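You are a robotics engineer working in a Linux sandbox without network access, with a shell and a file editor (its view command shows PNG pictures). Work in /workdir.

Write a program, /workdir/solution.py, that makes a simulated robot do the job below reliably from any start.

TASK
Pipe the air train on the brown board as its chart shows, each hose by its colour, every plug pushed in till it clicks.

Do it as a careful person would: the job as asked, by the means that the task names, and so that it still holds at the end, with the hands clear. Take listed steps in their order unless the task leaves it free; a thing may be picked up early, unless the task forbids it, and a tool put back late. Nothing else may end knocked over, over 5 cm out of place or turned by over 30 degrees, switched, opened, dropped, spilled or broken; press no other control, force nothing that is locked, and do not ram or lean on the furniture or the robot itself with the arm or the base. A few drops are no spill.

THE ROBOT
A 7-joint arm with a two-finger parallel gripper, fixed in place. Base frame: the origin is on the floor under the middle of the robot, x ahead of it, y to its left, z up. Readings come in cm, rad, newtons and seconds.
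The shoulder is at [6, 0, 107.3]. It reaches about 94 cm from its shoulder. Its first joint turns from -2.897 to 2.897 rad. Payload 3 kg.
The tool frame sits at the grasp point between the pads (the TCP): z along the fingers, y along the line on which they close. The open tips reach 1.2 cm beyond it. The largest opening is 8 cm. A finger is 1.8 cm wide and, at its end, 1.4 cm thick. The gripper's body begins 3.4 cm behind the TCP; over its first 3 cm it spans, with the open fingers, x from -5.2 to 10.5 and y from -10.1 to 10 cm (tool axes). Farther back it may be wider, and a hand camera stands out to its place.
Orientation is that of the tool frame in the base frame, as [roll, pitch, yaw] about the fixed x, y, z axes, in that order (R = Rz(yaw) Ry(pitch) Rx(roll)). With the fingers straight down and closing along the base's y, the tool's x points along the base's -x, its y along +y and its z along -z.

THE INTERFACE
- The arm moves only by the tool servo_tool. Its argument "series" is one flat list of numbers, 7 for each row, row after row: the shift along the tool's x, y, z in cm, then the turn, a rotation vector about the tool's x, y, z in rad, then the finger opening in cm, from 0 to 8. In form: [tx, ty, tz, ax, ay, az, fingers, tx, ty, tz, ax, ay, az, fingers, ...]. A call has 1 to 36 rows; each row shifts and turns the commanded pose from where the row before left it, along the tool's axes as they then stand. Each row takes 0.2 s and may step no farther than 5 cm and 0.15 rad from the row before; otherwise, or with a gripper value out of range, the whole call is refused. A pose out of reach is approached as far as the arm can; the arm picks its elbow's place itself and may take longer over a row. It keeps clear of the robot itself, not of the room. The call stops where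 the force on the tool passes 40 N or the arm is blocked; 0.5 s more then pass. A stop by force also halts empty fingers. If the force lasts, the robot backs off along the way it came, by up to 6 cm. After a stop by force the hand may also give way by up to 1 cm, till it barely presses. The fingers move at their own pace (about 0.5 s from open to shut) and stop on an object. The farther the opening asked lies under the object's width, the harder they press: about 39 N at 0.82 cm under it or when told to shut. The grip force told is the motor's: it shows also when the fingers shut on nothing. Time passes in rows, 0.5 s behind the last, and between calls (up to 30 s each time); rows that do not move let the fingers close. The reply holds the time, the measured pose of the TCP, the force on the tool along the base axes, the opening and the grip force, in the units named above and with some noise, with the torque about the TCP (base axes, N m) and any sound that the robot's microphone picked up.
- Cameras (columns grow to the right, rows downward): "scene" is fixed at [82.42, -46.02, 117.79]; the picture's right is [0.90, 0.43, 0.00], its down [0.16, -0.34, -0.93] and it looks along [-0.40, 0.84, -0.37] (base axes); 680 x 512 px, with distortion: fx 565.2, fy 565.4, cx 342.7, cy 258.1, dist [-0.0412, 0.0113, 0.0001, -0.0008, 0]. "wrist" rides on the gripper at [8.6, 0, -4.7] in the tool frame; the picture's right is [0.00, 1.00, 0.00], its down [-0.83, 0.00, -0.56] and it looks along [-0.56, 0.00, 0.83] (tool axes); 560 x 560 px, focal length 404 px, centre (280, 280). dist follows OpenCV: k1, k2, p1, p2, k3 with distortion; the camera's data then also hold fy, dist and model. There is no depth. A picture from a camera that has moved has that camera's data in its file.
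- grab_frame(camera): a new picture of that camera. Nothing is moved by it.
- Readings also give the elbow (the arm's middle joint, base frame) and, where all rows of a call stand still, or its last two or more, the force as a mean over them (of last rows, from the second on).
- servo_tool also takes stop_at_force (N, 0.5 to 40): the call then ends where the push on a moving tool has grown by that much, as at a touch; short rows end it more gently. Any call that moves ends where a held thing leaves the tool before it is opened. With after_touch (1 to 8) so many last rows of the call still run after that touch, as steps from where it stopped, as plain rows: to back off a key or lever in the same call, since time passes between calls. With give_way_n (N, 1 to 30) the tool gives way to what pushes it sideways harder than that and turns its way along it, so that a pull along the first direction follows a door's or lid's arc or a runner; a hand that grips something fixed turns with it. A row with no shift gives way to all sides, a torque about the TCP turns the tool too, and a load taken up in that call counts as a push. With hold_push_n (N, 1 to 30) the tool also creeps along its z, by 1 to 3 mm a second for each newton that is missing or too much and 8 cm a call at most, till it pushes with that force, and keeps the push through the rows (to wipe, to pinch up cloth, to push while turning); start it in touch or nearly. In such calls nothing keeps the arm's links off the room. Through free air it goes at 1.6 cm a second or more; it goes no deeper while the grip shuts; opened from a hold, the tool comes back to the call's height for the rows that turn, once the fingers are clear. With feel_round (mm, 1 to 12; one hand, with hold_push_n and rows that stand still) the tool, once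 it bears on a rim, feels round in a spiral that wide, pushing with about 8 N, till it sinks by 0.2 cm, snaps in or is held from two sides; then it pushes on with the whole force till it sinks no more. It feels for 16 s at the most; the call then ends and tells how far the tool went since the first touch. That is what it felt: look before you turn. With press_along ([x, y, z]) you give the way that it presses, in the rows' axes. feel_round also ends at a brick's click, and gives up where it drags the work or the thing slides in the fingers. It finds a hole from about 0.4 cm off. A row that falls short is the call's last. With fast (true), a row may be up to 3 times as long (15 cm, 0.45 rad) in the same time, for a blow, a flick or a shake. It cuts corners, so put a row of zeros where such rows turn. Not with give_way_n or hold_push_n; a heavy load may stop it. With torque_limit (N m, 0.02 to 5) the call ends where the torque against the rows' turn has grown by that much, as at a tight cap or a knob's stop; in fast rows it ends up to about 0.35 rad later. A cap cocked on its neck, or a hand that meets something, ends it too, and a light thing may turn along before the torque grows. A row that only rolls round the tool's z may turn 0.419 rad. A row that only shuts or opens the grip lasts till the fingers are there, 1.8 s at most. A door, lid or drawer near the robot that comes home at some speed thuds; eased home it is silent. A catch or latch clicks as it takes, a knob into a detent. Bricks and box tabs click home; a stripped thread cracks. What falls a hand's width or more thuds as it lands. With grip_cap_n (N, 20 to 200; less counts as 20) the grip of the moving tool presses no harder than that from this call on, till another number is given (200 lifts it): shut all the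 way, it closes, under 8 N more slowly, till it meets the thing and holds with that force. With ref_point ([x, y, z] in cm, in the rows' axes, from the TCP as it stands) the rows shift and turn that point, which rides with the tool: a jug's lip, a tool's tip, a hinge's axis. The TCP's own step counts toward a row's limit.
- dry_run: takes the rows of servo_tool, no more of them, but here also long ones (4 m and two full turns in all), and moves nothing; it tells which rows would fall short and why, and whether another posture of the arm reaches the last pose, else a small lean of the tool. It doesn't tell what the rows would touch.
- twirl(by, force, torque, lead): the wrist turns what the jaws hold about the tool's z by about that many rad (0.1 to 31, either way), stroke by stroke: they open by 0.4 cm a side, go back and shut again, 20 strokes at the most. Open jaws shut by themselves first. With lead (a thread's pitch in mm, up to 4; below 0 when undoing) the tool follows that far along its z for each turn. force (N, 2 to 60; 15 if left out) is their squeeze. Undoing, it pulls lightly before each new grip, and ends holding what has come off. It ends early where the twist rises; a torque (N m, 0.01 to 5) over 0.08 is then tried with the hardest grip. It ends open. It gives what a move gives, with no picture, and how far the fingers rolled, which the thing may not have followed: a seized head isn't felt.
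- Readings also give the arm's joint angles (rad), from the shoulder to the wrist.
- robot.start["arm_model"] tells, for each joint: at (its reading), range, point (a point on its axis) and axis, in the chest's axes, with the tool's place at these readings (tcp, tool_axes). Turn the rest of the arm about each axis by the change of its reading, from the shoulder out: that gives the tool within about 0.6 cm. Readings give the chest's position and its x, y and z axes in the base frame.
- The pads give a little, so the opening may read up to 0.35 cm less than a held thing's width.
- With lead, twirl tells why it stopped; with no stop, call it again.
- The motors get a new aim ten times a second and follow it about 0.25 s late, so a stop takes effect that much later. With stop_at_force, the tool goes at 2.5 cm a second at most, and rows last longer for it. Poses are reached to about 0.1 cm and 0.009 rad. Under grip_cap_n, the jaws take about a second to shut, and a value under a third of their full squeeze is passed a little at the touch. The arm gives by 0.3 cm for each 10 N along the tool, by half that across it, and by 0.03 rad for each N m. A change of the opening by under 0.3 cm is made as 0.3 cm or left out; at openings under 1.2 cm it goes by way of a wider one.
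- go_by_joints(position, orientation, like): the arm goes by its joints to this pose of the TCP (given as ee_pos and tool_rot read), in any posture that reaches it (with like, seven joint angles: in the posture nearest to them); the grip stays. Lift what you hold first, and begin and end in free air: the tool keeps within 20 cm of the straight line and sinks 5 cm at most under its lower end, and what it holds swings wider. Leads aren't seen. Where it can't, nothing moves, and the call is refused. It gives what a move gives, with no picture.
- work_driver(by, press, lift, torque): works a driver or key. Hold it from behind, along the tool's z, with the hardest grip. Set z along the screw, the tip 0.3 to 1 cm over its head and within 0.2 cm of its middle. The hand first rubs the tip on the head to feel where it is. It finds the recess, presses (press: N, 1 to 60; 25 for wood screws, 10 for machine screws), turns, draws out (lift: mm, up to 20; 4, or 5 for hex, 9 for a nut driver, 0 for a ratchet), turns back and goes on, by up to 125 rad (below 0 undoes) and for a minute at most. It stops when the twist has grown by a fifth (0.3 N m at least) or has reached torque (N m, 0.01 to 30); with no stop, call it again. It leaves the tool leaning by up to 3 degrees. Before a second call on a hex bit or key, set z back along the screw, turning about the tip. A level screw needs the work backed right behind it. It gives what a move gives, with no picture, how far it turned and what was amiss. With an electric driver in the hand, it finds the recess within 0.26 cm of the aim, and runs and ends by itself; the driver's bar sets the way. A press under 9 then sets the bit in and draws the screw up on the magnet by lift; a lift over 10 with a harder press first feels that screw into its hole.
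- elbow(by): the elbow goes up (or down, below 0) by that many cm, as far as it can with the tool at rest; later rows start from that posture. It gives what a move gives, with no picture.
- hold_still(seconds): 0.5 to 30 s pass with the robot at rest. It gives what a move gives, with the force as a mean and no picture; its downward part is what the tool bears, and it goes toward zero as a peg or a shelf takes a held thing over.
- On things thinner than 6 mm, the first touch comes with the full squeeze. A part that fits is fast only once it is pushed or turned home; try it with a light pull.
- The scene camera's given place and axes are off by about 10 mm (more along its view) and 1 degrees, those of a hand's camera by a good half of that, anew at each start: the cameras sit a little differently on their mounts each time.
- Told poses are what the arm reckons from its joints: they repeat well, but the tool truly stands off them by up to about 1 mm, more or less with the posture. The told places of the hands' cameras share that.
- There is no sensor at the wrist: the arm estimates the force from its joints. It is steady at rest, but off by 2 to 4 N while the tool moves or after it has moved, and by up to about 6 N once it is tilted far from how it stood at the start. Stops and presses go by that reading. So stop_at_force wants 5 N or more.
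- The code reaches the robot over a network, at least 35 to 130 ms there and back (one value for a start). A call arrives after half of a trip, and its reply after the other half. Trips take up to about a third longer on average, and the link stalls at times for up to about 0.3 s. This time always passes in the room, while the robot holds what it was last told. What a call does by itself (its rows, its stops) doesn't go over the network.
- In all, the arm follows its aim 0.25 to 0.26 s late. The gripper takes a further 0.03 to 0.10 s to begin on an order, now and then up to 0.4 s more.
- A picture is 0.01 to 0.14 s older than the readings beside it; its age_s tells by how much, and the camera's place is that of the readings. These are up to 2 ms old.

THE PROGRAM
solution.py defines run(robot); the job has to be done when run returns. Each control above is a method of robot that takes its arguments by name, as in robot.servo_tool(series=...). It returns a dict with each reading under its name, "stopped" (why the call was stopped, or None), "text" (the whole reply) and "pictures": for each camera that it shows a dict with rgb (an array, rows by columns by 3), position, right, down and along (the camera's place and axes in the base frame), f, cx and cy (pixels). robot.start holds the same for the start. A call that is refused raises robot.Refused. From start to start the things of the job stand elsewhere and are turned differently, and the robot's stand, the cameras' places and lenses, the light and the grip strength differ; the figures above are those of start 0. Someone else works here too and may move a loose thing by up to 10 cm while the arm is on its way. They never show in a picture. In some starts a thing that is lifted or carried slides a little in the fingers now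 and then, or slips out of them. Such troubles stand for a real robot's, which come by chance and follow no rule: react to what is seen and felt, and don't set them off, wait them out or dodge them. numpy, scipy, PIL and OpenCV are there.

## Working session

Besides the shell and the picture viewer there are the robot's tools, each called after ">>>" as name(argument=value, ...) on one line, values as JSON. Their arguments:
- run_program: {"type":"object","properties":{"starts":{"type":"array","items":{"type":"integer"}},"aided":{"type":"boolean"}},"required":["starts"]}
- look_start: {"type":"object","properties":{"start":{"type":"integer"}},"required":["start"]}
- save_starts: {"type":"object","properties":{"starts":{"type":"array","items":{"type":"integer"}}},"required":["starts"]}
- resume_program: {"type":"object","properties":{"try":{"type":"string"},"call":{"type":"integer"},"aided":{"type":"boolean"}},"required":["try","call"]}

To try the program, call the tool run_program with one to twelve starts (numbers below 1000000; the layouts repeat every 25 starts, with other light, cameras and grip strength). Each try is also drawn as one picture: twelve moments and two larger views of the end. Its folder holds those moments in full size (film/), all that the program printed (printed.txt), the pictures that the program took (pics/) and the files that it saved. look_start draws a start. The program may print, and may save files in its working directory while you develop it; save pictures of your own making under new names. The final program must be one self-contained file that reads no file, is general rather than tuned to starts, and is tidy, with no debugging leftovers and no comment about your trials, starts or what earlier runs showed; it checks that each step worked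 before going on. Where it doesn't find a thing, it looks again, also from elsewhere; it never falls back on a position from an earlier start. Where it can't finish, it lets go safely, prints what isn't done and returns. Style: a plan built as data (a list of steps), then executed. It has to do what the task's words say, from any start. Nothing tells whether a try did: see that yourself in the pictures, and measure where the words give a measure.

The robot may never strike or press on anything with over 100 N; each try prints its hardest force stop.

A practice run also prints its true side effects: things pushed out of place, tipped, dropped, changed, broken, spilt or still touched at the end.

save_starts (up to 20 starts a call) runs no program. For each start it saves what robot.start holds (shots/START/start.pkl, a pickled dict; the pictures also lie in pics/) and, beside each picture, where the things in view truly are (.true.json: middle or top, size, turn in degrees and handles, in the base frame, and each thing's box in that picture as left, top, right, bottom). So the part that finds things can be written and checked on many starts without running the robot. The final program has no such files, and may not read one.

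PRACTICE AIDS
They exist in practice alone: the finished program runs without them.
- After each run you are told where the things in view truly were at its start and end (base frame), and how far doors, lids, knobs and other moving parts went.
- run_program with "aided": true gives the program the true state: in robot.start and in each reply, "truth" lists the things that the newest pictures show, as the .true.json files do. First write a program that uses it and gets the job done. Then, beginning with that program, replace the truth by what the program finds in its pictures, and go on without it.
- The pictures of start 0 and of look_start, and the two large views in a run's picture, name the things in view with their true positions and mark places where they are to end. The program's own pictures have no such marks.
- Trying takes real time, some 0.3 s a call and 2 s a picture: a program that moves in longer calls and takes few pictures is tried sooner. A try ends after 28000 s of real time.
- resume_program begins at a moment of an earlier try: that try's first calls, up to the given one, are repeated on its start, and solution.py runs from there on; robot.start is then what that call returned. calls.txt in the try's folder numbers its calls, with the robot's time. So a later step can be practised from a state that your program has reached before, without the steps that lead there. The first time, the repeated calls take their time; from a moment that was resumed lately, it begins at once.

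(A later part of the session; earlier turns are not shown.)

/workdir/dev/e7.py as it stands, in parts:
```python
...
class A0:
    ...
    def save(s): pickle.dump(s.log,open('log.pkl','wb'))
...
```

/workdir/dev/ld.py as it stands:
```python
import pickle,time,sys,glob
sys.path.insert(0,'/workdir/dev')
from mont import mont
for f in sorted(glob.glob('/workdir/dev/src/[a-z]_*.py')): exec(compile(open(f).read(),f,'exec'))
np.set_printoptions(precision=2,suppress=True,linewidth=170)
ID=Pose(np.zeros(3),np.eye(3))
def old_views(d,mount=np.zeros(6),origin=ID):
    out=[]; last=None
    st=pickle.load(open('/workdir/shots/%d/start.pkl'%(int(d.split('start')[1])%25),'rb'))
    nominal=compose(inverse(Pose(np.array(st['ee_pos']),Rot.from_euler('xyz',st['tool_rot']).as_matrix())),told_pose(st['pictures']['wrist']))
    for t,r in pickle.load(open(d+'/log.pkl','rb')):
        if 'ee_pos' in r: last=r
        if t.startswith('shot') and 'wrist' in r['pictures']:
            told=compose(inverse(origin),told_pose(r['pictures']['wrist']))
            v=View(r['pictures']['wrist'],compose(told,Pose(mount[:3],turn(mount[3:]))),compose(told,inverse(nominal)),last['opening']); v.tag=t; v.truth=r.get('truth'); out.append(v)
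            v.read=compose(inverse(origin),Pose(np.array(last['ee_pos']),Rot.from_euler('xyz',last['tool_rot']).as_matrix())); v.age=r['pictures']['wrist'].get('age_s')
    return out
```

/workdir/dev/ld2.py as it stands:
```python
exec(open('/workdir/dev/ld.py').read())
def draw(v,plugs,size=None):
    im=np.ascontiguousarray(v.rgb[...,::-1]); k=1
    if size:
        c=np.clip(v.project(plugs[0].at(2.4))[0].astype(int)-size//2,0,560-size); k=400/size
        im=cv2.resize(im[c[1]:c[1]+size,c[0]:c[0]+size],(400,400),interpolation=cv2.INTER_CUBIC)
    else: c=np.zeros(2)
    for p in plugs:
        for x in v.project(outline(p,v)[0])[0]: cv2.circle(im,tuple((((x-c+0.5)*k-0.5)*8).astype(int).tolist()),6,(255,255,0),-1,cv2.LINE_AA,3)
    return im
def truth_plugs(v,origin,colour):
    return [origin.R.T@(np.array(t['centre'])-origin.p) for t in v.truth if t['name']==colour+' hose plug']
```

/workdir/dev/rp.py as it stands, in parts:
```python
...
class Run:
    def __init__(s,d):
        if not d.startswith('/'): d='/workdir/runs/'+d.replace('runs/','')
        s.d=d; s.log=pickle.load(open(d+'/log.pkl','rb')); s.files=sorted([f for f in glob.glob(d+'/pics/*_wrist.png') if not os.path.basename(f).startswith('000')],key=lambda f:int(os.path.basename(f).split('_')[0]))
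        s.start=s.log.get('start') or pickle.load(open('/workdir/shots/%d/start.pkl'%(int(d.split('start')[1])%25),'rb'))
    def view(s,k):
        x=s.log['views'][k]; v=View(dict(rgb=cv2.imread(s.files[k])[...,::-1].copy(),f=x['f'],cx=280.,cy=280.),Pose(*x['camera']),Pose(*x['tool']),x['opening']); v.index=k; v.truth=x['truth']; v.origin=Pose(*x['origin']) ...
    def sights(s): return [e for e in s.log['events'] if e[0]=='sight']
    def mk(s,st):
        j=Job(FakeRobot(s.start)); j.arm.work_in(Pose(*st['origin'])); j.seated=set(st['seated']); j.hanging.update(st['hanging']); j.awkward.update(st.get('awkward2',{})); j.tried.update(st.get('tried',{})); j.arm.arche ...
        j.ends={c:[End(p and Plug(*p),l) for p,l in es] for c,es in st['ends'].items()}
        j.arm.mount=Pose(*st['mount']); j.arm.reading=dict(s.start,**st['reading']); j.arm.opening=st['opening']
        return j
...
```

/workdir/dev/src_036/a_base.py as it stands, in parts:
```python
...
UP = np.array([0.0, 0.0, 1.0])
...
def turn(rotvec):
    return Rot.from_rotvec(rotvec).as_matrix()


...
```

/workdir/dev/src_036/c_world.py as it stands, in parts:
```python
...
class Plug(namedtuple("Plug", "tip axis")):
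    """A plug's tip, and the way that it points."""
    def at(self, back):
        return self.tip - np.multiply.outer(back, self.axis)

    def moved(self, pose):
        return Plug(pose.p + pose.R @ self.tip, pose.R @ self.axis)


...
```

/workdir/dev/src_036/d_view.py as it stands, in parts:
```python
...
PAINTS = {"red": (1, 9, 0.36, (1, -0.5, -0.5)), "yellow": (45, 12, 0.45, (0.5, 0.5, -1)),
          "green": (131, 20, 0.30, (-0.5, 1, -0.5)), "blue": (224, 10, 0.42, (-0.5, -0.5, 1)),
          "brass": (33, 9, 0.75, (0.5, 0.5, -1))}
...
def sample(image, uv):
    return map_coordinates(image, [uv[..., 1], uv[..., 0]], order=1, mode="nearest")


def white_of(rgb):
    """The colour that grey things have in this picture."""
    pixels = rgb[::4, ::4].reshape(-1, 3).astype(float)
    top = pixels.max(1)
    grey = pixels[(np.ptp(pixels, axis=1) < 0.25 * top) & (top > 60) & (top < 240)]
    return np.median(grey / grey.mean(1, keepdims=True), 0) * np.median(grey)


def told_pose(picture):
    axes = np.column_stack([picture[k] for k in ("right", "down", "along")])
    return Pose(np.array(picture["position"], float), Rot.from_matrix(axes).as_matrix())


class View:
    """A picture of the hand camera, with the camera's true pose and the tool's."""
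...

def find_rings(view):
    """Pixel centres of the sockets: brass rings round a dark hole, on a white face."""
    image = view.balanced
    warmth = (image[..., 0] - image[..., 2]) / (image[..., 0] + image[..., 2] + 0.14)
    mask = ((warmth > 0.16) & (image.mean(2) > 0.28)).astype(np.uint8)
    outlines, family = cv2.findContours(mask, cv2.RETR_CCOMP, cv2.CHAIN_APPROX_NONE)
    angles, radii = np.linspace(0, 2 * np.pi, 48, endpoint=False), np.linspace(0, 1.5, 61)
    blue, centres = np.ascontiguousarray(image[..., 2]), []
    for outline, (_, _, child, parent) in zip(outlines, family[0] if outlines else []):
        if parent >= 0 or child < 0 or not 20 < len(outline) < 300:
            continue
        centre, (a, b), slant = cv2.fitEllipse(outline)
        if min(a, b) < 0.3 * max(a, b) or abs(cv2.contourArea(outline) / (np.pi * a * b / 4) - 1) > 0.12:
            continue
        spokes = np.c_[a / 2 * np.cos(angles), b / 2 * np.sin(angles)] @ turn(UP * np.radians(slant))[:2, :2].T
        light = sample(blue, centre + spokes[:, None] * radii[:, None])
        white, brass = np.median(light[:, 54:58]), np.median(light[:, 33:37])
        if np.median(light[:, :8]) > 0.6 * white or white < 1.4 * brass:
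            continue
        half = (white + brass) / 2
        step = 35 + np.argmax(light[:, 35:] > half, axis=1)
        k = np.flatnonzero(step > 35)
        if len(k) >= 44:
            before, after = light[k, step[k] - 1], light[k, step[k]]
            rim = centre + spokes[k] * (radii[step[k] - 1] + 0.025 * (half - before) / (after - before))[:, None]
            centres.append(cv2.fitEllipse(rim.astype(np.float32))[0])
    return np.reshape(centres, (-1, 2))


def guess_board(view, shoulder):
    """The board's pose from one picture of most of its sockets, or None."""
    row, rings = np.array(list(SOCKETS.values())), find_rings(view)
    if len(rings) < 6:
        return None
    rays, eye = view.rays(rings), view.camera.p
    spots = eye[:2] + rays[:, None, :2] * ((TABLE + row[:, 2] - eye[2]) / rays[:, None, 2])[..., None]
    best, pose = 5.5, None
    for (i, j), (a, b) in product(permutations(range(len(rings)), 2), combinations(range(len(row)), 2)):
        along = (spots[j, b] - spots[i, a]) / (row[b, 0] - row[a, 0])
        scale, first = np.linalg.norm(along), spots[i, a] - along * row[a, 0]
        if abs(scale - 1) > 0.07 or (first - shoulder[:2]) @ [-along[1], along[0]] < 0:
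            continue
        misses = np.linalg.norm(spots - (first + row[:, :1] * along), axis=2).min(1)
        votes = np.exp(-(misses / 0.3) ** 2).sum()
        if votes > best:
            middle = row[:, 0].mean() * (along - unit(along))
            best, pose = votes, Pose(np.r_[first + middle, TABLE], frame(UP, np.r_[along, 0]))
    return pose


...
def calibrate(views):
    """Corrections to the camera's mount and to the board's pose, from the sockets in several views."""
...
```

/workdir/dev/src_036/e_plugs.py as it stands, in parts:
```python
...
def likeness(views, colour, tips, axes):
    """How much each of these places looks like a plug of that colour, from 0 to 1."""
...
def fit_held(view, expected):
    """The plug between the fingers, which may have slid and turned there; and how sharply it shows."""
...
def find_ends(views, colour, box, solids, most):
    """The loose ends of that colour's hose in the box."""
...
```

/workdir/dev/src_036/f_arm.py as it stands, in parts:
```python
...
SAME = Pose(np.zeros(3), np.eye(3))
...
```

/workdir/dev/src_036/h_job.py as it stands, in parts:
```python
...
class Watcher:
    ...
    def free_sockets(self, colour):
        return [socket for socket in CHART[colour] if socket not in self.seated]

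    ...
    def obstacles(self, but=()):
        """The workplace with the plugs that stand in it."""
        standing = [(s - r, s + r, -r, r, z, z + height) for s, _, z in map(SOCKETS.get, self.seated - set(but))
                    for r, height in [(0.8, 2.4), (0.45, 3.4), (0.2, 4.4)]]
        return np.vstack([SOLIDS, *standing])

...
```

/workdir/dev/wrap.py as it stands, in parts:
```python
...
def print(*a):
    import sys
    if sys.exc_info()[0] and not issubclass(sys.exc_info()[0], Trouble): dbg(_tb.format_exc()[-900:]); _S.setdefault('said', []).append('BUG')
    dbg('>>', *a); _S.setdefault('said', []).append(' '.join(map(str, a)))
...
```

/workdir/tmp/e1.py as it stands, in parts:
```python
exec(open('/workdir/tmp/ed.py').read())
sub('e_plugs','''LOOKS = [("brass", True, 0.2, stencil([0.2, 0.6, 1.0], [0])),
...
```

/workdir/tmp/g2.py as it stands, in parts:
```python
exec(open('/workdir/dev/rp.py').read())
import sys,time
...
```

View /workdir/runs/036_start204/film.png

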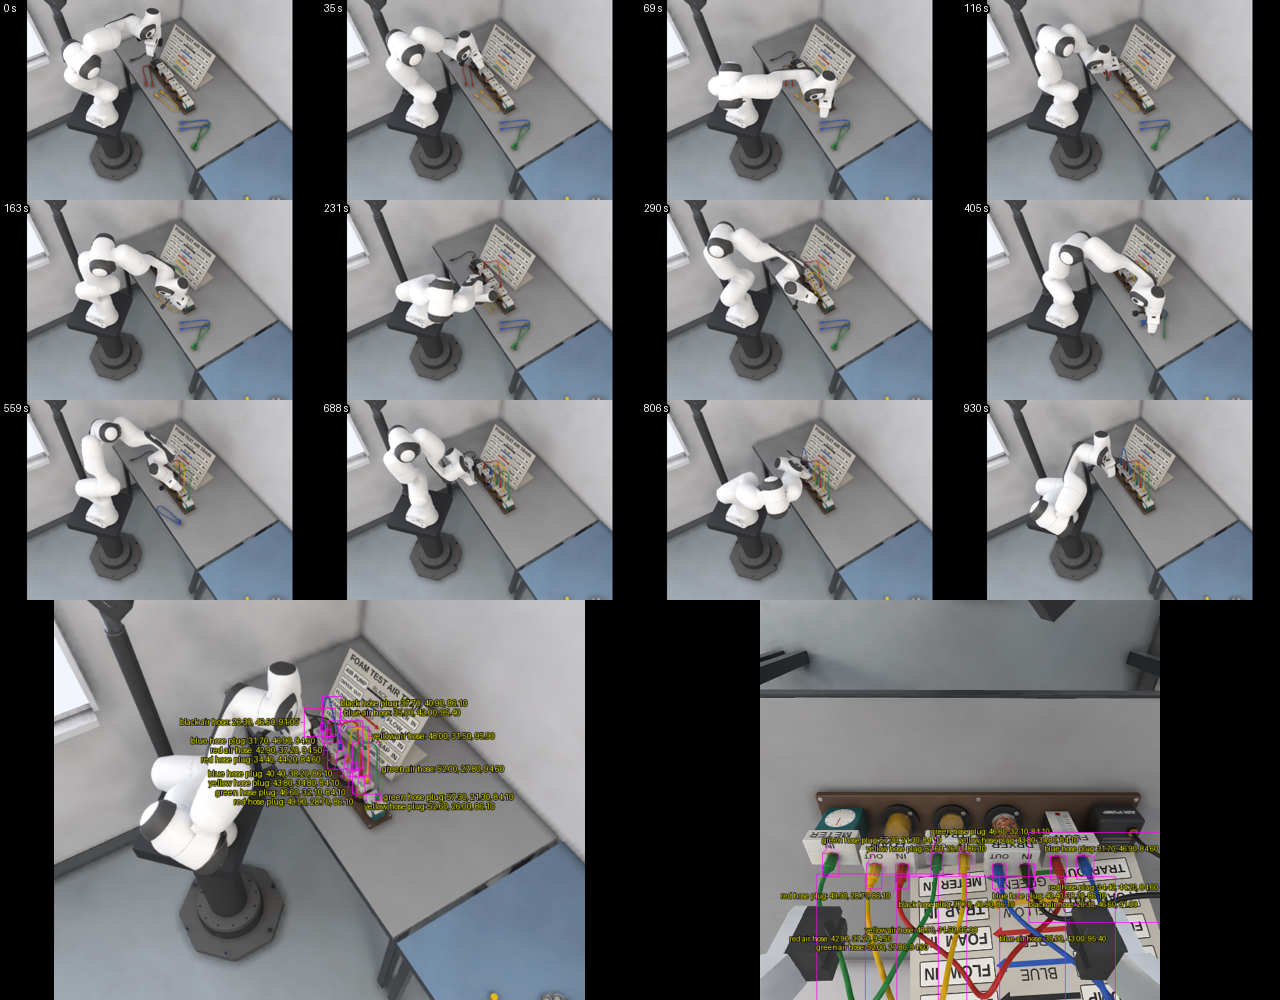

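```bash
cd /workdir && cat > tmp/k2.py <<'E'
exec(open('/workdir/dev/ld2.py').read())
import json,os
seen={}
for f in sorted(glob.glob('/workdir/runs/*/pics/000_wrist.png'))+glob.glob('/workdir/shots/*/pics/000_wrist.png'):
    n=int(f.split('start')[1].split('/')[0]) if '/runs/' in f else int(f.split('/')[3])
    seen.setdefault(n,f)
rows=[]
for n,f in sorted(seen.items()):
    im=cv2.imread(f)[...,::-1].astype(np.float32); g=im.mean(2)
    # blur: ratio of gradient magnitudes at strong edges for two extra blurs
    def gm(s):
        x=cv2.GaussianBlur(g,(0,0),s); return np.hypot(cv2.Sobel(x,cv2.CV_32F,1,0,ksize=1),cv2.Sobel(x,cv2.CV_32F,0,1,ksize=1))
    a,b=gm(0.6),gm(1.6); box=np.zeros(g.shape,bool); box[400:520,0:110]=1; box[400:520,410:520]=1
    m=box&(b>np.percentile(b[box],96))&(a>=0.9*cv2.dilate(a,np.ones((3,3))))
    r=np.median(a[m]/b[m]); blur=np.sqrt(max((1.6**2-r*r*0.36)/(r*r-1)-0.4,0))
    d=im-cv2.blur(im,(5,5)); flat=(b<np.percentile(b,30))
    w=white_of(im.astype(np.uint8))
    rows.append((n,blur,d[flat][:,1].std(),w.mean(),w[0]/w[1],w[2]/w[1]))
rows=np.array(rows); np.save('/workdir/tmp/cams.npy',rows)
for k,name in enumerate(['blur','noise','grey','r/g','b/g'],1):
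    o=np.argsort(rows[:,k]); print(name,np.percentile(rows[:,k],[0,10,50,90,100]),'low',rows[o[:4],0].astype(int),'high',rows[o[-6:],0].astype(int),rows[o[-6:],k])
print(len(rows),rows[rows[:,0]==206])
E
python tmp/k2.py; awk '{printf "%s:%s:%s ", $1,$2,substr($4,1,2)}' runs/036_start204/calls.txt | fold -w 200 | sed -n 16,36p
```

```text
blur [0.   0.   0.   0.62 0.78] low [0 2 6 5] high [  34   26   23   33 1018  206] [0.72 0.73 0.73 0.74 0.76 0.78]
noise [0.7  0.91 1.63 2.58 5.35] low [ 50  62 224  55] high [  56 1000    8   11  111    1] [2.74 3.   3.09 3.09 3.34 5.35]
grey [122.13 132.68 148.61 167.35 208.17] low [1001 1023   50   17] high [ 14  37  27  20 102  24] [174.93 175.13 175.91 182.07 184.89 208.17]
r/g [0.93 0.96 1.   1.05 1.08] low [  12 1021    8  102] high [   3   54  221    9 1023   11] [1.06 1.06 1.06 1.07 1.08 1.08]
b/g [0.92 0.96 1.   1.04 1.07] low [50 11 25  1] high [1005 1003 1021    8 1017  110] [1.06 1.06 1.07 1.07 1.07 1.07]
98 [[206.     0.78   0.92 154.03   1.01   0.97]]
345.3:se 247:346.8:go 248:348.0:ho 249:348.0:gr 250:350.4:se 251:352.0:se 252:352.9:se 253:354.5:se 254:355.7:go 255:357.8:se 256:358.8:se 257:360.5:se 258:361.5:se 259:364.1:go 260:365.2:ho 261:365.3
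:gr 262:366.8:go 263:368.0:ho 264:368.0:gr 265:370.6:go 266:371.8:ho 267:371.9:gr 268:375.6:se 269:377.4:go 270:378.8:go 271:380.0:ho 272:380.0:gr 273:382.5:se 274:384.3:se 275:385.2:se 276:386.4:ho 2
77:386.4:gr 278:388.0:se 279:389.5:go 280:390.8:go 281:392.1:go 282:393.3:go 283:394.3:se 284:396.0:se 285:397.2:se 286:399.8:go 287:400.8:go 288:402.0:ho 289:402.0:gr 290:403.6:go 291:404.8:ho 292:40
4.8:gr 293:407.2:go 294:408.2:go 295:409.3:ho 296:409.4:gr 297:412.4:go 298:413.6:ho 299:413.6:gr 300:415.4:go 301:416.6:ho 302:416.6:gr 303:419.2:go 304:420.2:go 305:421.3:ho 306:421.4:gr 307:425.4:s
e 308:427.6:go 309:428.8:go 310:430.0:go 311:431.2:ho 312:431.2:gr 313:433.7:se 314:435.3:se 315:436.2:se 316:437.4:ho 317:437.4:gr 318:439.0:se 319:440.6:go 320:441.8:go 321:442.9:go 322:444.4:go 323
:445.9:go 324:446.8:go 325:447.9:ho 326:448.0:gr 327:450.8:se 328:452.0:ho 329:452.0:gr 330:453.2:se 331:453.9:se 332:455.9:se 333:457.3:se 334:459.0:se 335:460.8:se 336:462.8:se 337:463.9:se 338:465.
3:go 339:466.6:go 340:467.8:go 341:469.2:go 342:470.6:go 343:471.7:ho 344:471.8:gr 345:474.3:go 346:476.2:go 347:477.3:ho 348:477.4:gr 349:479.3:go 350:480.8:go 351:482.0:ho 352:482.1:gr 353:486.9:se 
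354:488.7:go 355:489.9:go 356:492.3:se 357:493.8:se 358:494.8:se 359:497.5:se 360:499.1:go 361:500.4:go 362:501.7:go 363:502.8:go 364:503.9:ho 365:504.0:gr 366:506.7:se 367:507.9:ho 368:507.9:gr 369:5
09.1:se 370:509.9:se 371:512.1:se 372:513.5:se 373:515.2:se 374:517.2:se 375:519.0:se 376:519.9:se 377:521.9:se 378:523.0:se 379:524.1:go 380:525.3:go 381:526.2:go 382:527.4:ho 383:527.4:gr 384:530.0:
go 385:531.2:ho 386:531.2:gr 387:533.5:go 388:534.7:ho 389:534.7:gr 390:537.4:se 391:539.3:go 392:540.5:ho 393:540.5:gr 394:543.0:se 395:544.6:se 396:545.5:se 397:546.7:ho 398:546.7:gr 399:547.9:se 40
0:548.8:go 401:550.3:go 402:551.7:go 403:552.6:go 404:553.7:ho 405:553.8:gr 406:556.5:se 407:557.7:ho 408:557.7:gr 409:558.9:se 410:559.6:se 411:562.0:se 412:563.7:se 413:565.1:se 414:567.0:se 415:568
.2:se 416:570.7:go 417:571.9:go 418:573.1:go 419:574.8:go 420:575.9:ho 421:576.0:gr 422:577.5:go 423:578.6:ho 424:578.7:gr 425:581.2:go 426:582.4:ho 427:582.5:gr 428:585.6:go 429:586.8:ho 430:586.8:gr
 431:588.4:go 432:589.5:ho 433:589.6:gr 434:592.0:go 435:593.0:go 436:594.2:ho 437:594.2:gr 438:599.7:se 439:601.9:go 440:603.0:go 441:604.2:ho 442:604.2:gr 443:606.6:se 444:608.2:se 445:609.1:se 446:
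610.6:se 447:611.6:go 448:613.8:se 449:614.7:se 450:616.5:se 451:617.6:se 452:620.2:go 453:621.3:ho 454:621.4:gr 455:623.2:go 456:624.3:ho 457:624.4:gr 458:626.8:go 459:627.8:go 460:628.9:ho 461:629.0
:gr 462:631.8:se 463:634.0:go 464:636.4:go 465:637.5:ho 466:637.6:gr 467:640.0:se 468:641.6:se 469:642.5:se 470:643.7:ho 471:643.8:gr 472:645.3:se 473:647.3:go 474:648.5:go 475:649.8:go 476:651.0:go 4
77:653.0:go 478:654.5:go 479:656.4:go 480:657.5:go 481:658.6:ho 482:658.7:gr 483:662.2:se 484:663.3:ho 485:663.4:gr 486:664.5:se 487:665.3:se 488:667.1:se 489:668.5:se 490:670.2:se 491:671.9:se 492:67
3.9:se 493:675.0:se 494:677.0:go 495:678.7:go 496:681.2:go 497:683.2:go 498:685.4:go 499:686.6:ho 500:686.6:gr 501:688.4:go 502:689.5:ho 503:689.6:gr 504:691.8:go 505:694.1:go 506:696.3:go 507:697.5:g
o 508:698.7:ho 509:698.7:gr 510:701.1:se 511:703.2:go 512:704.5:go 513:705.7:ho 514:705.7:gr 515:708.2:se 516:709.7:se 517:710.7:se 518:711.8:ho 519:711.9:gr 520:713.2:se 521:714.5:go 522:715.6:go 523
:716.6:go 524:717.8:go 525:719.2:go 526:720.7:go 527:723.0:se 528:725.5:go 529:727.0:go 530:728.4:go 531:730.1:go 532:731.7:go 533:733.3:go 534:735.0:go 535:736.8:go 536:738.8:go 537:740.3:go 538:741.
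5:ho 539:741.5:gr 540:744.4:se 541:745.5:ho 542:745.6:gr 543:746.8:se 544:747.5:se 545:749.9:se 546:751.6:se 547:753.3:se 548:755.2:se 549:756.4:se 550:758.4:go 551:760.5:go 552:761.7:ho 553:761.8:gr 
554:763.5:go 555:764.5:go 556:765.9:ho 557:765.9:gr 558:768.5:go 559:769.5:go 560:770.7:ho 561:770.7:gr 562:774.8:se 563:777.1:go 564:778.2:ho 565:778.3:gr 566:780.8:se 567:782.6:se 568:783.6:se 569:7
```

```bash
cd /workdir && cat tmp/ed.py; cat > tmp/e40.py <<'E'
exec(open('/workdir/tmp/ed.py').read())
import glob
f=glob.glob('/workdir/dev/src/d_view*.py')[0]
s=open(f).read()
a=s.index('def find_rings(view):'); b=s.index('def guess_board(')
new='''def ring_centre(blue, outline):
    """The middle of the ring with that rough outline, if it lies round a dark hole on a white face; else None."""
    centre, (a, b), slant = cv2.fitEllipse(outline)
    if min(a, b) <= 0.3 * max(a, b) or abs(cv2.contourArea(outline) / (np.pi * a * b / 4) - 1) > 0.12:
        return None
    angles, radii = np.linspace(0, 2 * np.pi, 48, endpoint=False), np.linspace(0, 1.5, 61)
    spokes = np.c_[a / 2 * np.cos(angles), b / 2 * np.sin(angles)] @ turn(UP * np.radians(slant))[:2, :2].T
    light = sample(blue, centre + spokes[:, None] * radii[:, None])
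    profile = np.median(light, 0)
    ring = 30 + profile[30:42].argmin()
    white, brass = profile[54:58].mean(), profile[ring]
    half = (white + brass) / 2
    step = ring + np.argmax(light[:, ring:] > half, axis=1)
    k = np.flatnonzero(step > ring)
    if profile[:8].mean() > 0.65 * white or white < 1.25 * brass or len(k) < 44:
        return None
    before, after = light[k, step[k] - 1], light[k, step[k]]
    rim = centre + spokes[k] * (radii[step[k] - 1] + 0.025 * (half - before) / (after - before))[:, None]
    return np.array(cv2.fitEllipse(rim.astype(np.float32))[0])


def find_rings(view):
    """Pixel centres of the sockets' brass rings. The softer the picture, the paler they are."""
    red, green, blue = cv2.split(view.balanced)
    warmth, centres = (red - blue) / (red + blue + 0.14) * (red + green + blue > 0.84), []
    for least in (0.2, 0.16, 0.125, 0.095, 0.07):
        outlines, family = cv2.findContours((warmth > least).astype(np.uint8), cv2.RETR_CCOMP, cv2.CHAIN_APPROX_NONE)
        for outline, (_, _, child, parent) in zip(outlines, family[0] if outlines else []):
            centre = ring_centre(blue, outline) if parent < 0 <= child and 20 < len(outline) < 300 else None
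            if centre is not None and all(np.linalg.norm(centre - other) > 5 for other in centres):
                centres.append(centre)
    return np.reshape(centres, (-1, 2))


'''
open('/workdir/tmp/old_rings.py','w').write(s[a:b].replace('def find_rings','def old_rings'))
open(f,'w').write(s[:a]+new+s[b:])
E
python tmp/e40.py
cat > tmp/k3.py <<'E'
exec(open('/workdir/dev/rp.py').read()); exec(open('/workdir/tmp/old_rings.py').read())
import json
new_rings=find_rings
rng=np.random.default_rng(0)
def load(f):
    j=json.load(open(f.replace('.png','.json'))); j['rgb']=cv2.imread(f)[...,::-1].copy(); return j
def degrade(rgb,blur,gain,noise,cast=(1,1,1),sat=1):
    x=rgb.astype(np.float32)
    if blur: x=cv2.GaussianBlur(x,(0,0),blur)
    m=x.mean(2,keepdims=True); x=m+(x-m)*sat
    return np.clip(x*gain*np.array(cast)+rng.normal(0,noise,x.shape),0,255).astype(np.uint8)
seen={}
for d in sorted(glob.glob('/workdir/runs/03[0-9]_*')+glob.glob('/workdir/runs/02[6-9]_*')): seen[int(d.split('start')[1])]=d
firsts={n:sorted([f for f in glob.glob(d+'/pics/*_wrist.png')],key=lambda f:int(os.path.basename(f).split('_')[0]))[1] for n,d in seen.items()}
for case in [(0,1,0),(0.6,1,0),(0.9,1,2),(0.9,1.4,3),(0.9,0.65,4),(0.7,1,2,(1.05,1,.95),0.8),(0,1,6)]:
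    res={'old':[],'new':[]}; err=[]
    for n,f in firsts.items():
        j=load(f); j['rgb']=degrade(j['rgb'],*case); t=told_pose(j); v=View(j,t,t,8)
        for name,fn in (('old',old_rings),('new',new_rings)):
            r=fn(v); res[name].append(len(r))
    print(case,{k:(np.bincount(x,minlength=10)).tolist() for k,x in res.items()},flush=True)
E
python tmp/k3.py
```

```text
def sub(f,a,b):
    f='/workdir/dev/src/'+f+'.py' if '/' not in f else f
    s=open(f).read(); assert s.count(a)==1,(f,a,s.count(a)); open(f,'w').write(s.replace(a,b))
def cut(f,a,b,new):
    f='/workdir/dev/src/'+f+'.py' if '/' not in f else f
    s=open(f).read(); i=s.index(a); j=s.index(b,i) if b else len(s); open(f,'w').write(s[:i]+new+s[j:])
(0, 1, 0) {'old': [0, 0, 0, 0, 1, 0, 1, 7, 13, 45], 'new': [0, 0, 0, 0, 0, 0, 1, 5, 13, 48]}
(0.6, 1, 0) {'old': [1, 0, 0, 0, 1, 1, 3, 10, 10, 41], 'new': [0, 0, 0, 0, 0, 0, 1, 5, 13, 48]}
(0.9, 1, 2) {'old': [8, 1, 0, 1, 1, 1, 3, 8, 9, 35], 'new': [0, 0, 0, 0, 0, 0, 1, 5, 13, 48]}
(0.9, 1.4, 3) {'old': [6, 2, 4, 0, 2, 0, 3, 7, 9, 34], 'new': [0, 0, 0, 1, 0, 0, 1, 5, 13, 47]}
(0.9, 0.65, 4) {'old': [9, 4, 1, 1, 2, 3, 2, 8, 9, 28], 'new': [0, 0, 0, 0, 0, 0, 1, 5, 13, 48]}
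(0.7, 1, 2, (1.05, 1, 0.95), 0.8) {'old': [19, 5, 0, 1, 1, 2, 2, 7, 6, 24], 'new': [0, 0, 0, 0, 0, 0, 1, 5, 13, 48]}
(0, 1, 6) {'old': [0, 1, 0, 0, 0, 2, 4, 8, 10, 42], 'new': [0, 0, 0, 0, 0, 0, 1, 5, 13, 48]}
```

```bash
cd /workdir && cat > tmp/g3.py <<'E'
# perception under degraded pictures: python tmp/g3.py BLUR GREY NOISE SAT run...
exec(open('/workdir/dev/rp.py').read()); exec(open('/workdir/tmp/old_rings.py').read())
import sys,time
np.set_printoptions(precision=2,suppress=True,linewidth=200)
blur,target,noise,sat=map(float,sys.argv[1:5]); rng=np.random.default_rng(0)
new_rings=find_rings
for run in sys.argv[5:]:
    R=Run(run); grey=np.median([white_of(R.view(k).rgb).mean() for k in range(9,17)]); g=target/grey if target else 1
    def view(k):
        v=R.view(k); x=v.rgb.astype(np.float32)
        if blur: x=cv2.GaussianBlur(x,(0,0),blur)
        m=x.mean(2,keepdims=True); x=m+(x-m)*sat
        v.rgb=np.clip(x*g+rng.normal(0,noise,x.shape),0,255).astype(np.uint8); return v
    find_rings=old_rings; m0,c0=calibrate([R.view(k) for k in range(1,9)]); find_rings=new_rings
    vs=[view(k) for k in range(1,9)]
    try:
        m,c=calibrate(vs); out='rings %d cal %.3f %.3f'%(sum(len(find_rings(v)) for v in vs),np.linalg.norm(c.p-c0.p),np.linalg.norm(m.p-m0.p))
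    except Exception as e: out='calib '+str(e)
    res=[]; seen=set()
    for e in R.sights():
        if not e[2] or e[2][0] in seen or len(e[2])>4: continue
        loc=[x for x in R.log['events'] if x[0]=='located' and x[2]==e[2] and x[1]==e[1]]
        if not loc: continue
        seen.add(e[2][0]); j=R.mk(e[4]); vs=[view(k) for k in e[2]]
        ends=find_ends(vs,e[1],e[3],j.obstacles(),len(j.free_sockets(e[1])))
        tr=sum([truth_plugs(v,v.origin,e[1]) for v in vs],[])
        errs=[min([np.linalg.norm(x.plug.at(2.4)-t) for t in tr],default=9) for x in ends]
        ok=len(ends)==len(j.free_sockets(e[1])) and max(errs)<0.4
        res.append('.' if ok else ' %s v%d %s '%(e[1],e[2][0],np.array(errs)))
        if len(res)>=13: break
    H=[]
    for e in R.log['events']:
        if e[0]=='held' and len(H)<24:
            v0,v=R.view(e[2]),view(e[2]); ex=Plug(*e[3]).moved(v.tool)
            (a,sa),(b,sb)=fit_held(v0,ex),fit_held(v,ex); l=likeness([v],e[1],*b)[0]
            H.append((np.linalg.norm(a.tip-b.tip),sb,l,sa))
    H=np.array(H)
    print(run,'g %.2f'%g,out,''.join(res),'| held shift max %.2f sharp min %.0f med %.0f (was %.0f) like min %.2f'%(H[:,0].max(),H[:,1].min(),np.median(H[:,1]),np.median(H[:,3]),H[:,2].min()),flush=True)
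E
export OMP_NUM_THREADS=1 OPENBLAS_NUM_THREADS=1
(python tmp/g3.py 1.0 0 2 1 030_start102 030_start104 030_start106 030_start107 035_start47 035_start49 035_start72 > tmp/o0.txt 2>&1 &
python tmp/g3.py 0.8 125 3 0.8 030_start108 030_start110 030_start111 030_start114 035_start22 035_start46 028_start33 > tmp/o1.txt 2>&1 ; wait); cat tmp/o0.txt tmp/o1.txt
```

```text
030_start102 g 1.00 rings 56 cal 0.001 0.002 .......... | held shift max 0.17 sharp min 22 med 31 (was 34) like min 0.86
030_start104 g 1.00 rings 57 cal 0.003 0.003 ...... green v53 [0.13] ..... | held shift max 0.42 sharp min 23 med 32 (was 35) like min 0.71
030_start106 g 1.00 rings 58 cal 0.003 0.005 ........... blue v79 [0.25] . | held shift max 0.28 sharp min 23 med 32 (was 34) like min 0.73
030_start107 g 1.00 rings 56 cal 0.003 0.004 ... red v32 [1.16] ........ | held shift max 0.13 sharp min 22 med 32 (was 34) like min 0.80
035_start47 g 1.00 rings 56 cal 0.002 0.002 .......... | held shift max 0.12 sharp min 24 med 33 (was 36) like min 0.84
035_start49 g 1.00 rings 57 cal 0.002 0.002 .......... | held shift max 0.23 sharp min 24 med 33 (was 36) like min 0.84
035_start72 g 1.00 rings 57 cal 0.001 0.001 .......... | held shift max 0.30 sharp min 25 med 32 (was 35) like min 0.83
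030_start108 g 0.75 rings 58 cal 0.002 0.004 ........... | held shift max 0.16 sharp min 22 med 31 (was 34) like min 0.69
030_start110 g 0.96 rings 57 cal 0.001 0.003 ............. | held shift max 0.18 sharp min 24 med 32 (was 35) like min 0.65
030_start111 g 0.80 rings 57 cal 0.002 0.005 .. red v29 [0.54]  red v33 [0.52] ........ | held shift max 0.17 sharp min 24 med 33 (was 35) like min 0.66
030_start114 g 0.84 rings 57 cal 0.000 0.001 ........ green v65 [0.73] .... | held shift max 0.04 sharp min 24 med 32 (was 35) like min 0.79
035_start22 g 0.85 rings 57 cal 0.000 0.001 ............ | held shift max 0.10 sharp min 22 med 31 (was 34) like min 0.63
035_start46 g 0.97 rings 57 cal 0.002 0.002 .......... blue v83 []  blue v94 [] . | held shift max 0.16 sharp min 23 med 33 (was 36) like min 0.66
028_start33 g 0.91 rings 57 cal 0.000 0.013 ........... | held shift max 0.15 sharp min 23 med 31 (was 33) like min 0.76
```

```bash
cd /workdir && sed -n '/^def rim/,$p' dev/src/e_plugs*.py
```

```text
def rim(back, left, right, *radii):
    """Spots on a round edge: back from the tip, sideways, and toward the camera with the plug's face shown or not."""
    sides = np.linspace(left, right, 5)
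    return np.column_stack([np.full(5, back), sides, *(np.sign(r) * np.sqrt(r * r - sides ** 2) for r in radii)])


# The edges of a plug in the fingers, each with its weight: those across it, and those along it.
RIMS = [(1.5, rim(0.04, -0.13, 0.13, -0.2, 0.2)), (1.5, rim(PIN_END, -0.18, 0.18, PIN_RADIUS, 0.72)),
        (1.0, rim(3.72, -0.25, 0.25, 0.74, 0.74)),
        *((weight, rim(back, 0.35 * side, 0.6 * side, shown, abs(shown))) for side in (-1, 1)
          for weight, back, shown in [(1.0, 1.42, -0.72), (0.8, 1.43, 0.72), (0.7, 3.72, 0.74)])]
FLANKS = [(0.55, np.linspace([back, side * r, 0, 0], [back + 0.5, side * (r - taper), 0, 0], 5)) for side in (-1, 1)
          for back, r, taper in [(0.15, PIN_RADIUS, 0), (0.7, PIN_RADIUS, 0), (1.7, 0.745, 0), (4.1, 0.47, 0.06)]]


def sharpness(view, blur, tips, axes):
    """How sharply the picture shows the edges of an upright plug at each of these places, on a log scale."""
    image = cv2.GaussianBlur(view.rgb.astype(np.float32), (0, 0), blur) / white_of(view.rgb).astype(np.float32)
    toward = view.camera.p - tips + PIN_END * axes
    sideways, shown = unit(np.cross(axes, toward)), (toward * axes).sum(1) > 0
    spans, total = np.stack([-axes, sideways, np.cross(sideways, axes)], 1), 0.0
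    for edges, slope in zip([RIMS, FLANKS], np.gradient(np.log(image + 0.06), axis=(0, 1))):
        for weight, spots in edges:
            points = tips[:, None] + np.where(shown[:, None, None], spots[:, :3], spots[:, [0, 1, 3]]) @ spans
            step = cv2.remap(slope, view.project(points)[0].astype(np.float32), None, cv2.INTER_LINEAR).mean(1)
            total += weight * np.log1p(np.linalg.norm(step, axis=1) * blur / 0.024)
    return total


def fit_held(view, expected):
    """The plug between the fingers, which may have slid and turned there; and how sharply it shows."""
    ray, random = unit(expected.at(2.4) - view.camera.p), np.random.default_rng(0)
    across = frame(expected.axis, ray).T[:2]

    def changed(x):
        axes = unit(expected.axis + x[:, 3:] @ across)
        return expected.at(2.4) + x[:, :3] @ [ray, across[1], expected.axis] + 2.4 * axes, axes

    tries = random.normal(0, [0.35, 0.08, 0.6, 0.15, 0.04], (4000, 5)) * random.choice([0.4, 1, 1.5], (4000, 1))
    for scale in 0.7 ** np.arange(9):
        sharp = sharpness(view, max(0.8, 2 * scale), *changed(tries))
        score = sharp - 0.2 * np.log1p((tries / [0.15, 0.12, 0.2, 0.05, 0.03]) ** 2).sum(1)
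        best = tries[np.argsort(-score)[:max(5, int(60 * scale))]]
        steps = scale * random.normal(0, [0.2, 0.05, 0.06, 0.07, 0.025], (1200, 5))
        tries = np.vstack([best, random.choice(best, 1200) + steps])
    return Plug(*(x[0] for x in changed(best))), sharp.max()


def best_near(views, colour, plug, spread):
    """The most plug-like place round the given one, by a random search that narrows."""
    random = np.random.default_rng(0)
    middle, axis = plug.at(2.4), plug.axis
    for scale in spread * 0.65 ** np.arange(5):
        axes = np.vstack([axis, unit(axis + random.normal(0, 0.4 * scale, (120, 3)))])
        middles = np.vstack([middle, middle + random.normal(0, scale, (120, 3))])
        top = np.argsort(-likeness(views, colour, middles + 2.4 * axes, axes))[:6]
        middle, axis = middles[top].mean(0), unit(axes[top].mean(0))
    return Plug(middle + 2.4 * axis, axis)


def last_look(views, view, colour, plug):
    """The plug as one more view shows it, or None if it is gone. One that hangs may have swung aside."""
    if likeness([view], colour, *plug) > 0.55:
        return fit_plug(views + [view], colour, best_near(views + [view], colour, plug, 0.25))
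    tips = plug.tip + np.outer(np.linspace(-1.2, 1.2, 25), unit(np.cross(plug.axis, plug.tip - view.camera.p)))
    scores = likeness([view], colour, tips, np.tile(plug.axis, (25, 1)))
    return Plug(tips[scores.argmax()], plug.axis) if plug.axis[2] < -0.7 and scores.max() > 0.55 else None


def find_plugs(views, colour, box):
    """The plugs of that colour that lie or hang in the box, the clearest first."""
    points, thick = carve(views, colour, box, 0.3)
    for view in views:
        uv, depth, clear = view.sight(points)
        to_brass = cv2.distanceTransform((view.paint("brass") < 0.5).astype(np.uint8), cv2.DIST_L2, 3)
        thick = thick - 0.2 * (clear & (sample(to_brass, uv) * depth / view.focal > 2.2))
    axes = np.repeat(sphere(150)[:120], 3, axis=0)
    guesses = []
    for middle in peaks(points, thick, 0.9, 40):
        tips = middle + np.tile([2.0, 2.6, 3.2], 120)[:, None] * axes
        score = likeness(views, colour, tips, axes)
        guesses.append((score.max(), Plug(tips[score.argmax()], axes[score.argmax()])))
    found = []
    for score, plug in sorted(guesses, key=lambda g: -g[0])[:10]:
        if score > 0.4 and all(np.linalg.norm(plug.at(2.6) - other.at(2.6)) > 1.1 for _, other in found):
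            plug = fit_plug(views, colour, best_near(views, colour, plug, 0.4))
            found.append((likeness(views, colour, *plug)[0], plug))
    plugs = []
    for score, plug in sorted(found, key=lambda f: -f[0]):
        if score > 0.68 and all(np.linalg.norm(plug.at(2.6) - other.at(2.6)) > 1.35 for other in plugs):
            plugs.append(plug)
    return plugs


def misfit(views, colour, points):
    """How badly each point fits the middle line of a hose of that colour, from 0 to 1."""
    total, seen = np.full(points.shape[:-1], 0.14), np.full(points.shape[:-1], 0.3)
    for view in views:
        uv, depth, clear = view.sight(points)
        thick = (sample(view.thickness(colour), uv) - 0.5) * depth / view.focal
        off = np.maximum(np.maximum(HOSE_RADIUS - thick, thick - 0.9), 0)
        weight = clear * (1 - 0.8 * sample(view.foreign(colour), uv))
        total += weight * off ** 2 / (off ** 2 + 0.3 ** 2)
        seen += weight
    return total / seen


BENDS = np.array([(size * np.cos(angle), size * np.sin(angle))
                  for size, count in [(0, 1), (0.1, 6), (0.22, 10), (0.38, 14), (0.58, 18)]
                  for angle in np.linspace(0, 2 * np.pi, count, endpoint=False)])


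def trace(views, colour, start, direction):
    """The hose's middle line from start on, a point for each cm, by a search that keeps its best tries."""
    lines = start + lattice((-0.15, 0.15) * 3, 0.15)[:, None]
    ways, costs = np.tile(direction, (len(lines), 1)), np.zeros(len(lines))
    least, best = 0.0, start[None]
    while lines.shape[1] <= HOSE_LENGTH and costs.min() < least + 4:
        across = unit(np.cross(ways, [0.01, 0.02, 1.0]))
        onward = unit(ways[:, None] + BENDS @ np.stack([across, np.cross(ways, across)], 1))
        points = lines[:, -1:] + onward
        sunk = np.maximum(0.25 - gap(points, OPAQUE + [BOARD, TABLE_TOP]), 0)
        total = costs[:, None] + misfit(views, colour, points) + misfit(views, colour, points - onward / 2) - 0.9
        total += 0.9 * (BENDS ** 2).sum(1) + 3 * sunk + 0.03 * np.clip(points[..., 2], 0, 1.2)
        i, j = np.unravel_index(np.argsort(total, axis=None)[:1500], total.shape)
        unlike = np.sort(np.unique(np.round(np.c_[points[i, j], onward[i, j]] / 0.2), axis=0, return_index=True)[1])
        i, j = i[unlike[:120]], j[unlike[:120]]
        lines, ways, costs = np.concatenate([lines[i], points[i, j][:, None]], 1), onward[i, j], total[i, j]
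        if costs[0] < least:
            least, best = costs[0], lines[0]
    return best


class End(namedtuple("End", "plug line")):
    """A loose plug (None where it doesn't show), and the hose's middle line from there on."""

    @property
    def balls(self):
        """Points along plug and hose, each with its radius."""
        rows = [(*point, HOSE_RADIUS) for point in self.line]
        for back, radius in [(0.3, 0.3), (1.9, 0.75), (2.6, 0.75), (3.3, 0.75), (4.2, 0.45)] if self.plug else []:
            rows.append((*self.plug.at(back), radius))
        return np.array(rows)

    def without_stretch(self, balls, middle):
        """The balls that aren't on this plug or hose within 5 cm either way from that point of it."""
        spine = np.vstack([self.plug.at(np.arange(5.0)), self.line]) if self.plug else self.line
        k = np.linalg.norm(spine - middle, axis=1).argmin()
        spine = spine[max(0, k - 5):k + 6]
        return balls[cKDTree(np.linspace(spine[:-1], spine[1:], 5).reshape(-1, 3)).query(balls[:, :3])[0] > 0.5]

    @property
    def turns(self):
        """How far the lying hose has turned to the right of its plug, at each cm."""
        steps = np.vstack([-self.plug.axis, np.diff(self.line, axis=0)])
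        bearings = np.unwrap(np.arctan2(steps[:, 1], steps[:, 0]))
        return bearings[0] - bearings[1:]

    @property
    def side(self):
        """1 if the hose bends to the right from here on, -1 if to the left."""
        return np.copysign(1, self.turns[:27][-1]) if self.plug else 1.0

    @property
    def hang(self):
        """If this lying plug were held upright, where the other one would hang: to the right, ahead and up.

        The hose tends to the shape in which it lies, and the other plug's weight bends it.
        """
        rest = leans = self.turns
        if len(rest) < HOSE_LENGTH - 2 or self.line[:, 2].min() < -2:
            return np.array([self.side * HANG_ASIDE, 0, -HANG_LOWER])
        lengths = np.r_[np.ones(len(rest) - 1), 2.4]
        for _ in range(100):
            moments = np.cumsum((lengths * np.sin(leans))[::-1])[::-1]
            leans = 0.7 * leans + 0.3 * (rest + np.cumsum(moments) / HOSE_STIFFNESS)
        hang = np.array([0.88 * lengths @ np.sin(leans), 0, lengths @ np.cos(leans) + 0.3])
        return np.clip(hang, (-8.5, 0, -12), (8.5, 0, -4))

    def moved(self, pose):
        return End(self.plug and self.plug.moved(pose), pose.p + self.line @ pose.R.T)


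def apart_from_units(points):
    """Whether the points keep from the parts on the board, which have the hoses' colours too."""
    return gap(points, OPAQUE + COLUMNS + [BOARD, CHART_STAND]) > 1.5


def find_line(views, colour, box):
    """The longest stretch of a hose of that colour that shows in the box."""
    points, _ = carve(views, colour, box, 0.12, 0.4)
    points = points[apart_from_units(points)]
    if colour == "black":
        points = points[(inland(points) > 2) & (np.linalg.norm(points - PUMP_OUTLET, axis=1) < HOSE_LENGTH - 5)]
    ways, lines = sphere(200), [points[:0]]
    for seed in peaks(points, -misfit(views, colour, points), 5.0, 3):
        way = ways[misfit(views, colour, seed + np.multiply.outer([-2, -1, 1, 2], ways)).sum(0).argmin()]
        lines.append(np.vstack([trace(views, colour, seed, -way)[::-1], trace(views, colour, seed, way)[1:]]))
    return max(lines, key=lambda line: (misfit(views, colour, line) < 0.3).sum())


def find_ends(views, colour, box, solids, most):
    """The loose ends of that colour's hose in the box."""
    ends = []
    for plug in find_plugs(views, colour, box):
        if len(ends) == most or gap(plug.at(2.6), solids) < 0.2 or plug.axis[2] > 0.7:
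            continue
        if colour == "black" and not apart_from_units(plug.at(2.6)):
            continue
        if ends:
            apart = np.linalg.norm(ends[0].line - plug.at(SLEEVE_END), axis=1)
            if apart[-3:].min() > 2 if len(apart) > HOSE_LENGTH - 2 else apart.min() < 1:
                continue
        line = trace(views, colour, plug.at(SLEEVE_END), -plug.axis)
        ends += [End(plug, line)] if len(line) > 8 else []
    return ends


def hidden_by(views, colour, ends):
    """About how many cm of a hose the one of that colour covers in the views."""
    points, hidden, seen = ends[0].line, 0.0, 0.1
    for view in views:
        uv, _, clear = view.sight(points)
        hidden, seen = hidden + clear * sample(view.paint(colour), uv), seen + clear
    return (hidden / seen).sum()
```

```bash
cd /workdir && export OMP_NUM_THREADS=1 OPENBLAS_NUM_THREADS=1
(python tmp/g3.py 0 0 0 1 030_start104 030_start106 030_start107 030_start111 030_start114 035_start46 > tmp/o0.txt 2>&1 &
python tmp/g3.py 0.8 125 3 1 030_start104 030_start106 030_start107 030_start111 030_start114 035_start46 > tmp/o1.txt 2>&1 ; wait); cat tmp/o0.txt; echo; cat tmp/o1.txt
cat > tmp/k4.py <<'E'
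exec(open('/workdir/dev/rp.py').read())
seen={}
for d in sorted(glob.glob('/workdir/runs/03[0-9]_*')+glob.glob('/workdir/runs/02[6-9]_*')): seen[int(d.split('start')[1])]=d
rows=[]
for n,d in seen.items():
    fs=sorted([f for f in glob.glob(d+'/pics/*_wrist.png')],key=lambda f:int(os.path.basename(f).split('_')[0]))[10:16]
    acc={c:[] for c in ['red','yellow','green','blue']}
    for f in fs:
        v=View(dict(rgb=cv2.imread(f)[...,::-1].copy(),f=404,cx=280,cy=280),SAME,SAME,8); h,s,val=v.hsv
        for c in acc:
            off=(h-PAINTS[c][0]+180)%360-180
            m=cv2.erode(((np.abs(off)<PAINTS[c][1]+6)&(s>0.25)&(val>0.15)&(s*val>0.2)).astype(np.uint8),np.ones((3,3)))>0
            m&=cv2.dilate(m.astype(np.uint8)*0+(cv2.erode(m.astype(np.uint8),np.ones((15,15)))),np.ones((41,41)))==0
            acc[c].append(np.c_[off[m],s[m]])
    rows.append([n]+[x for c in acc for x in np.median(np.vstack(acc[c]),0)])
rows=np.array(rows)
for k,name in enumerate([c+w for c in acc for w in (' hue',' sat')],1):
    o=np.argsort(rows[:,k]); print(name,np.nanpercentile(rows[:,k],[0,5,50,95,100]),rows[o[:3],0].astype(int),rows[o[-3:],0].astype(int))
E
python tmp/k4.py
```

```text
030_start104 g 1.00 rings 59 cal 0.000 0.000 ............ | held shift max 0.00 sharp min 26 med 35 (was 35) like min 0.73
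030_start106 g 1.00 rings 59 cal 0.000 0.000 ... yellow v35 [0.2] ......... | held shift max 0.00 sharp min 26 med 34 (was 34) like min 0.75
030_start107 g 1.00 rings 56 cal 0.000 0.000 ... red v32 [0.54] ........ | held shift max 0.00 sharp min 25 med 34 (was 34) like min 0.79
030_start111 g 1.00 rings 57 cal 0.001 0.005 .. red v29 [0.45]  red v33 [0.53] ........ | held shift max 0.00 sharp min 28 med 35 (was 35) like min 0.74
030_start114 g 1.00 rings 58 cal 0.000 0.000 ........ green v65 [0.74] .... | held shift max 0.00 sharp min 27 med 35 (was 35) like min 0.85
035_start46 g 1.00 rings 57 cal 0.000 0.000 ............. | held shift max 0.00 sharp min 26 med 36 (was 36) like min 0.78

030_start104 g 0.90 rings 57 cal 0.001 0.002 ............ | held shift max 0.42 sharp min 24 med 33 (was 35) like min 0.73
030_start106 g 0.84 rings 58 cal 0.001 0.002 ........... blue v79 [0.2] . | held shift max 0.16 sharp min 24 med 32 (was 34) like min 0.76
030_start107 g 0.81 rings 56 cal 0.002 0.003 ............ | held shift max 0.19 sharp min 23 med 33 (was 34) like min 0.73
030_start111 g 0.80 rings 57 cal 0.001 0.001 ... red v33 [0.48] ........ | held shift max 0.20 sharp min 26 med 33 (was 35) like min 0.79
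030_start114 g 0.84 rings 57 cal 0.002 0.002 ........ green v65 [0.73]  green v73 [0.57] ... | held shift max 0.35 sharp min 26 med 33 (was 35) like min 0.82
035_start46 g 0.97 rings 57 cal 0.001 0.001 .......... blue v83 []  blue v94 [] . | held shift max 0.12 sharp min 24 med 34 (was 36) like min 0.75
red hue [0.28 0.58 0.79 1.25 1.38] [110  72  37] [ 38 221  25]
red sat [0.64 0.66 0.68 0.69 0.7 ] [ 62 102  12] [ 18 104  38]
yellow hue [-3.47 -2.5  -1.64 -0.44  0.89] [206  37 102] [25  0 20]
yellow sat [0.66 0.68 0.71 0.74 0.74] [ 23 108  62] [ 19   2 201]
green hue [-0.32  0.25  1.55  3.04  3.36] [ 23   3 206] [205  58  37]
green sat [0.54 0.54 0.57 0.6  0.61] [108  23  37] [ 36  19 205]
blue hue [-10.67  -2.09  -1.42  -0.67  -0.35] [  2  72 200] [204  26  23]
blue sat [0.28 0.6  0.65 0.68 0.69] [  2  72 206] [51 46 21]
```

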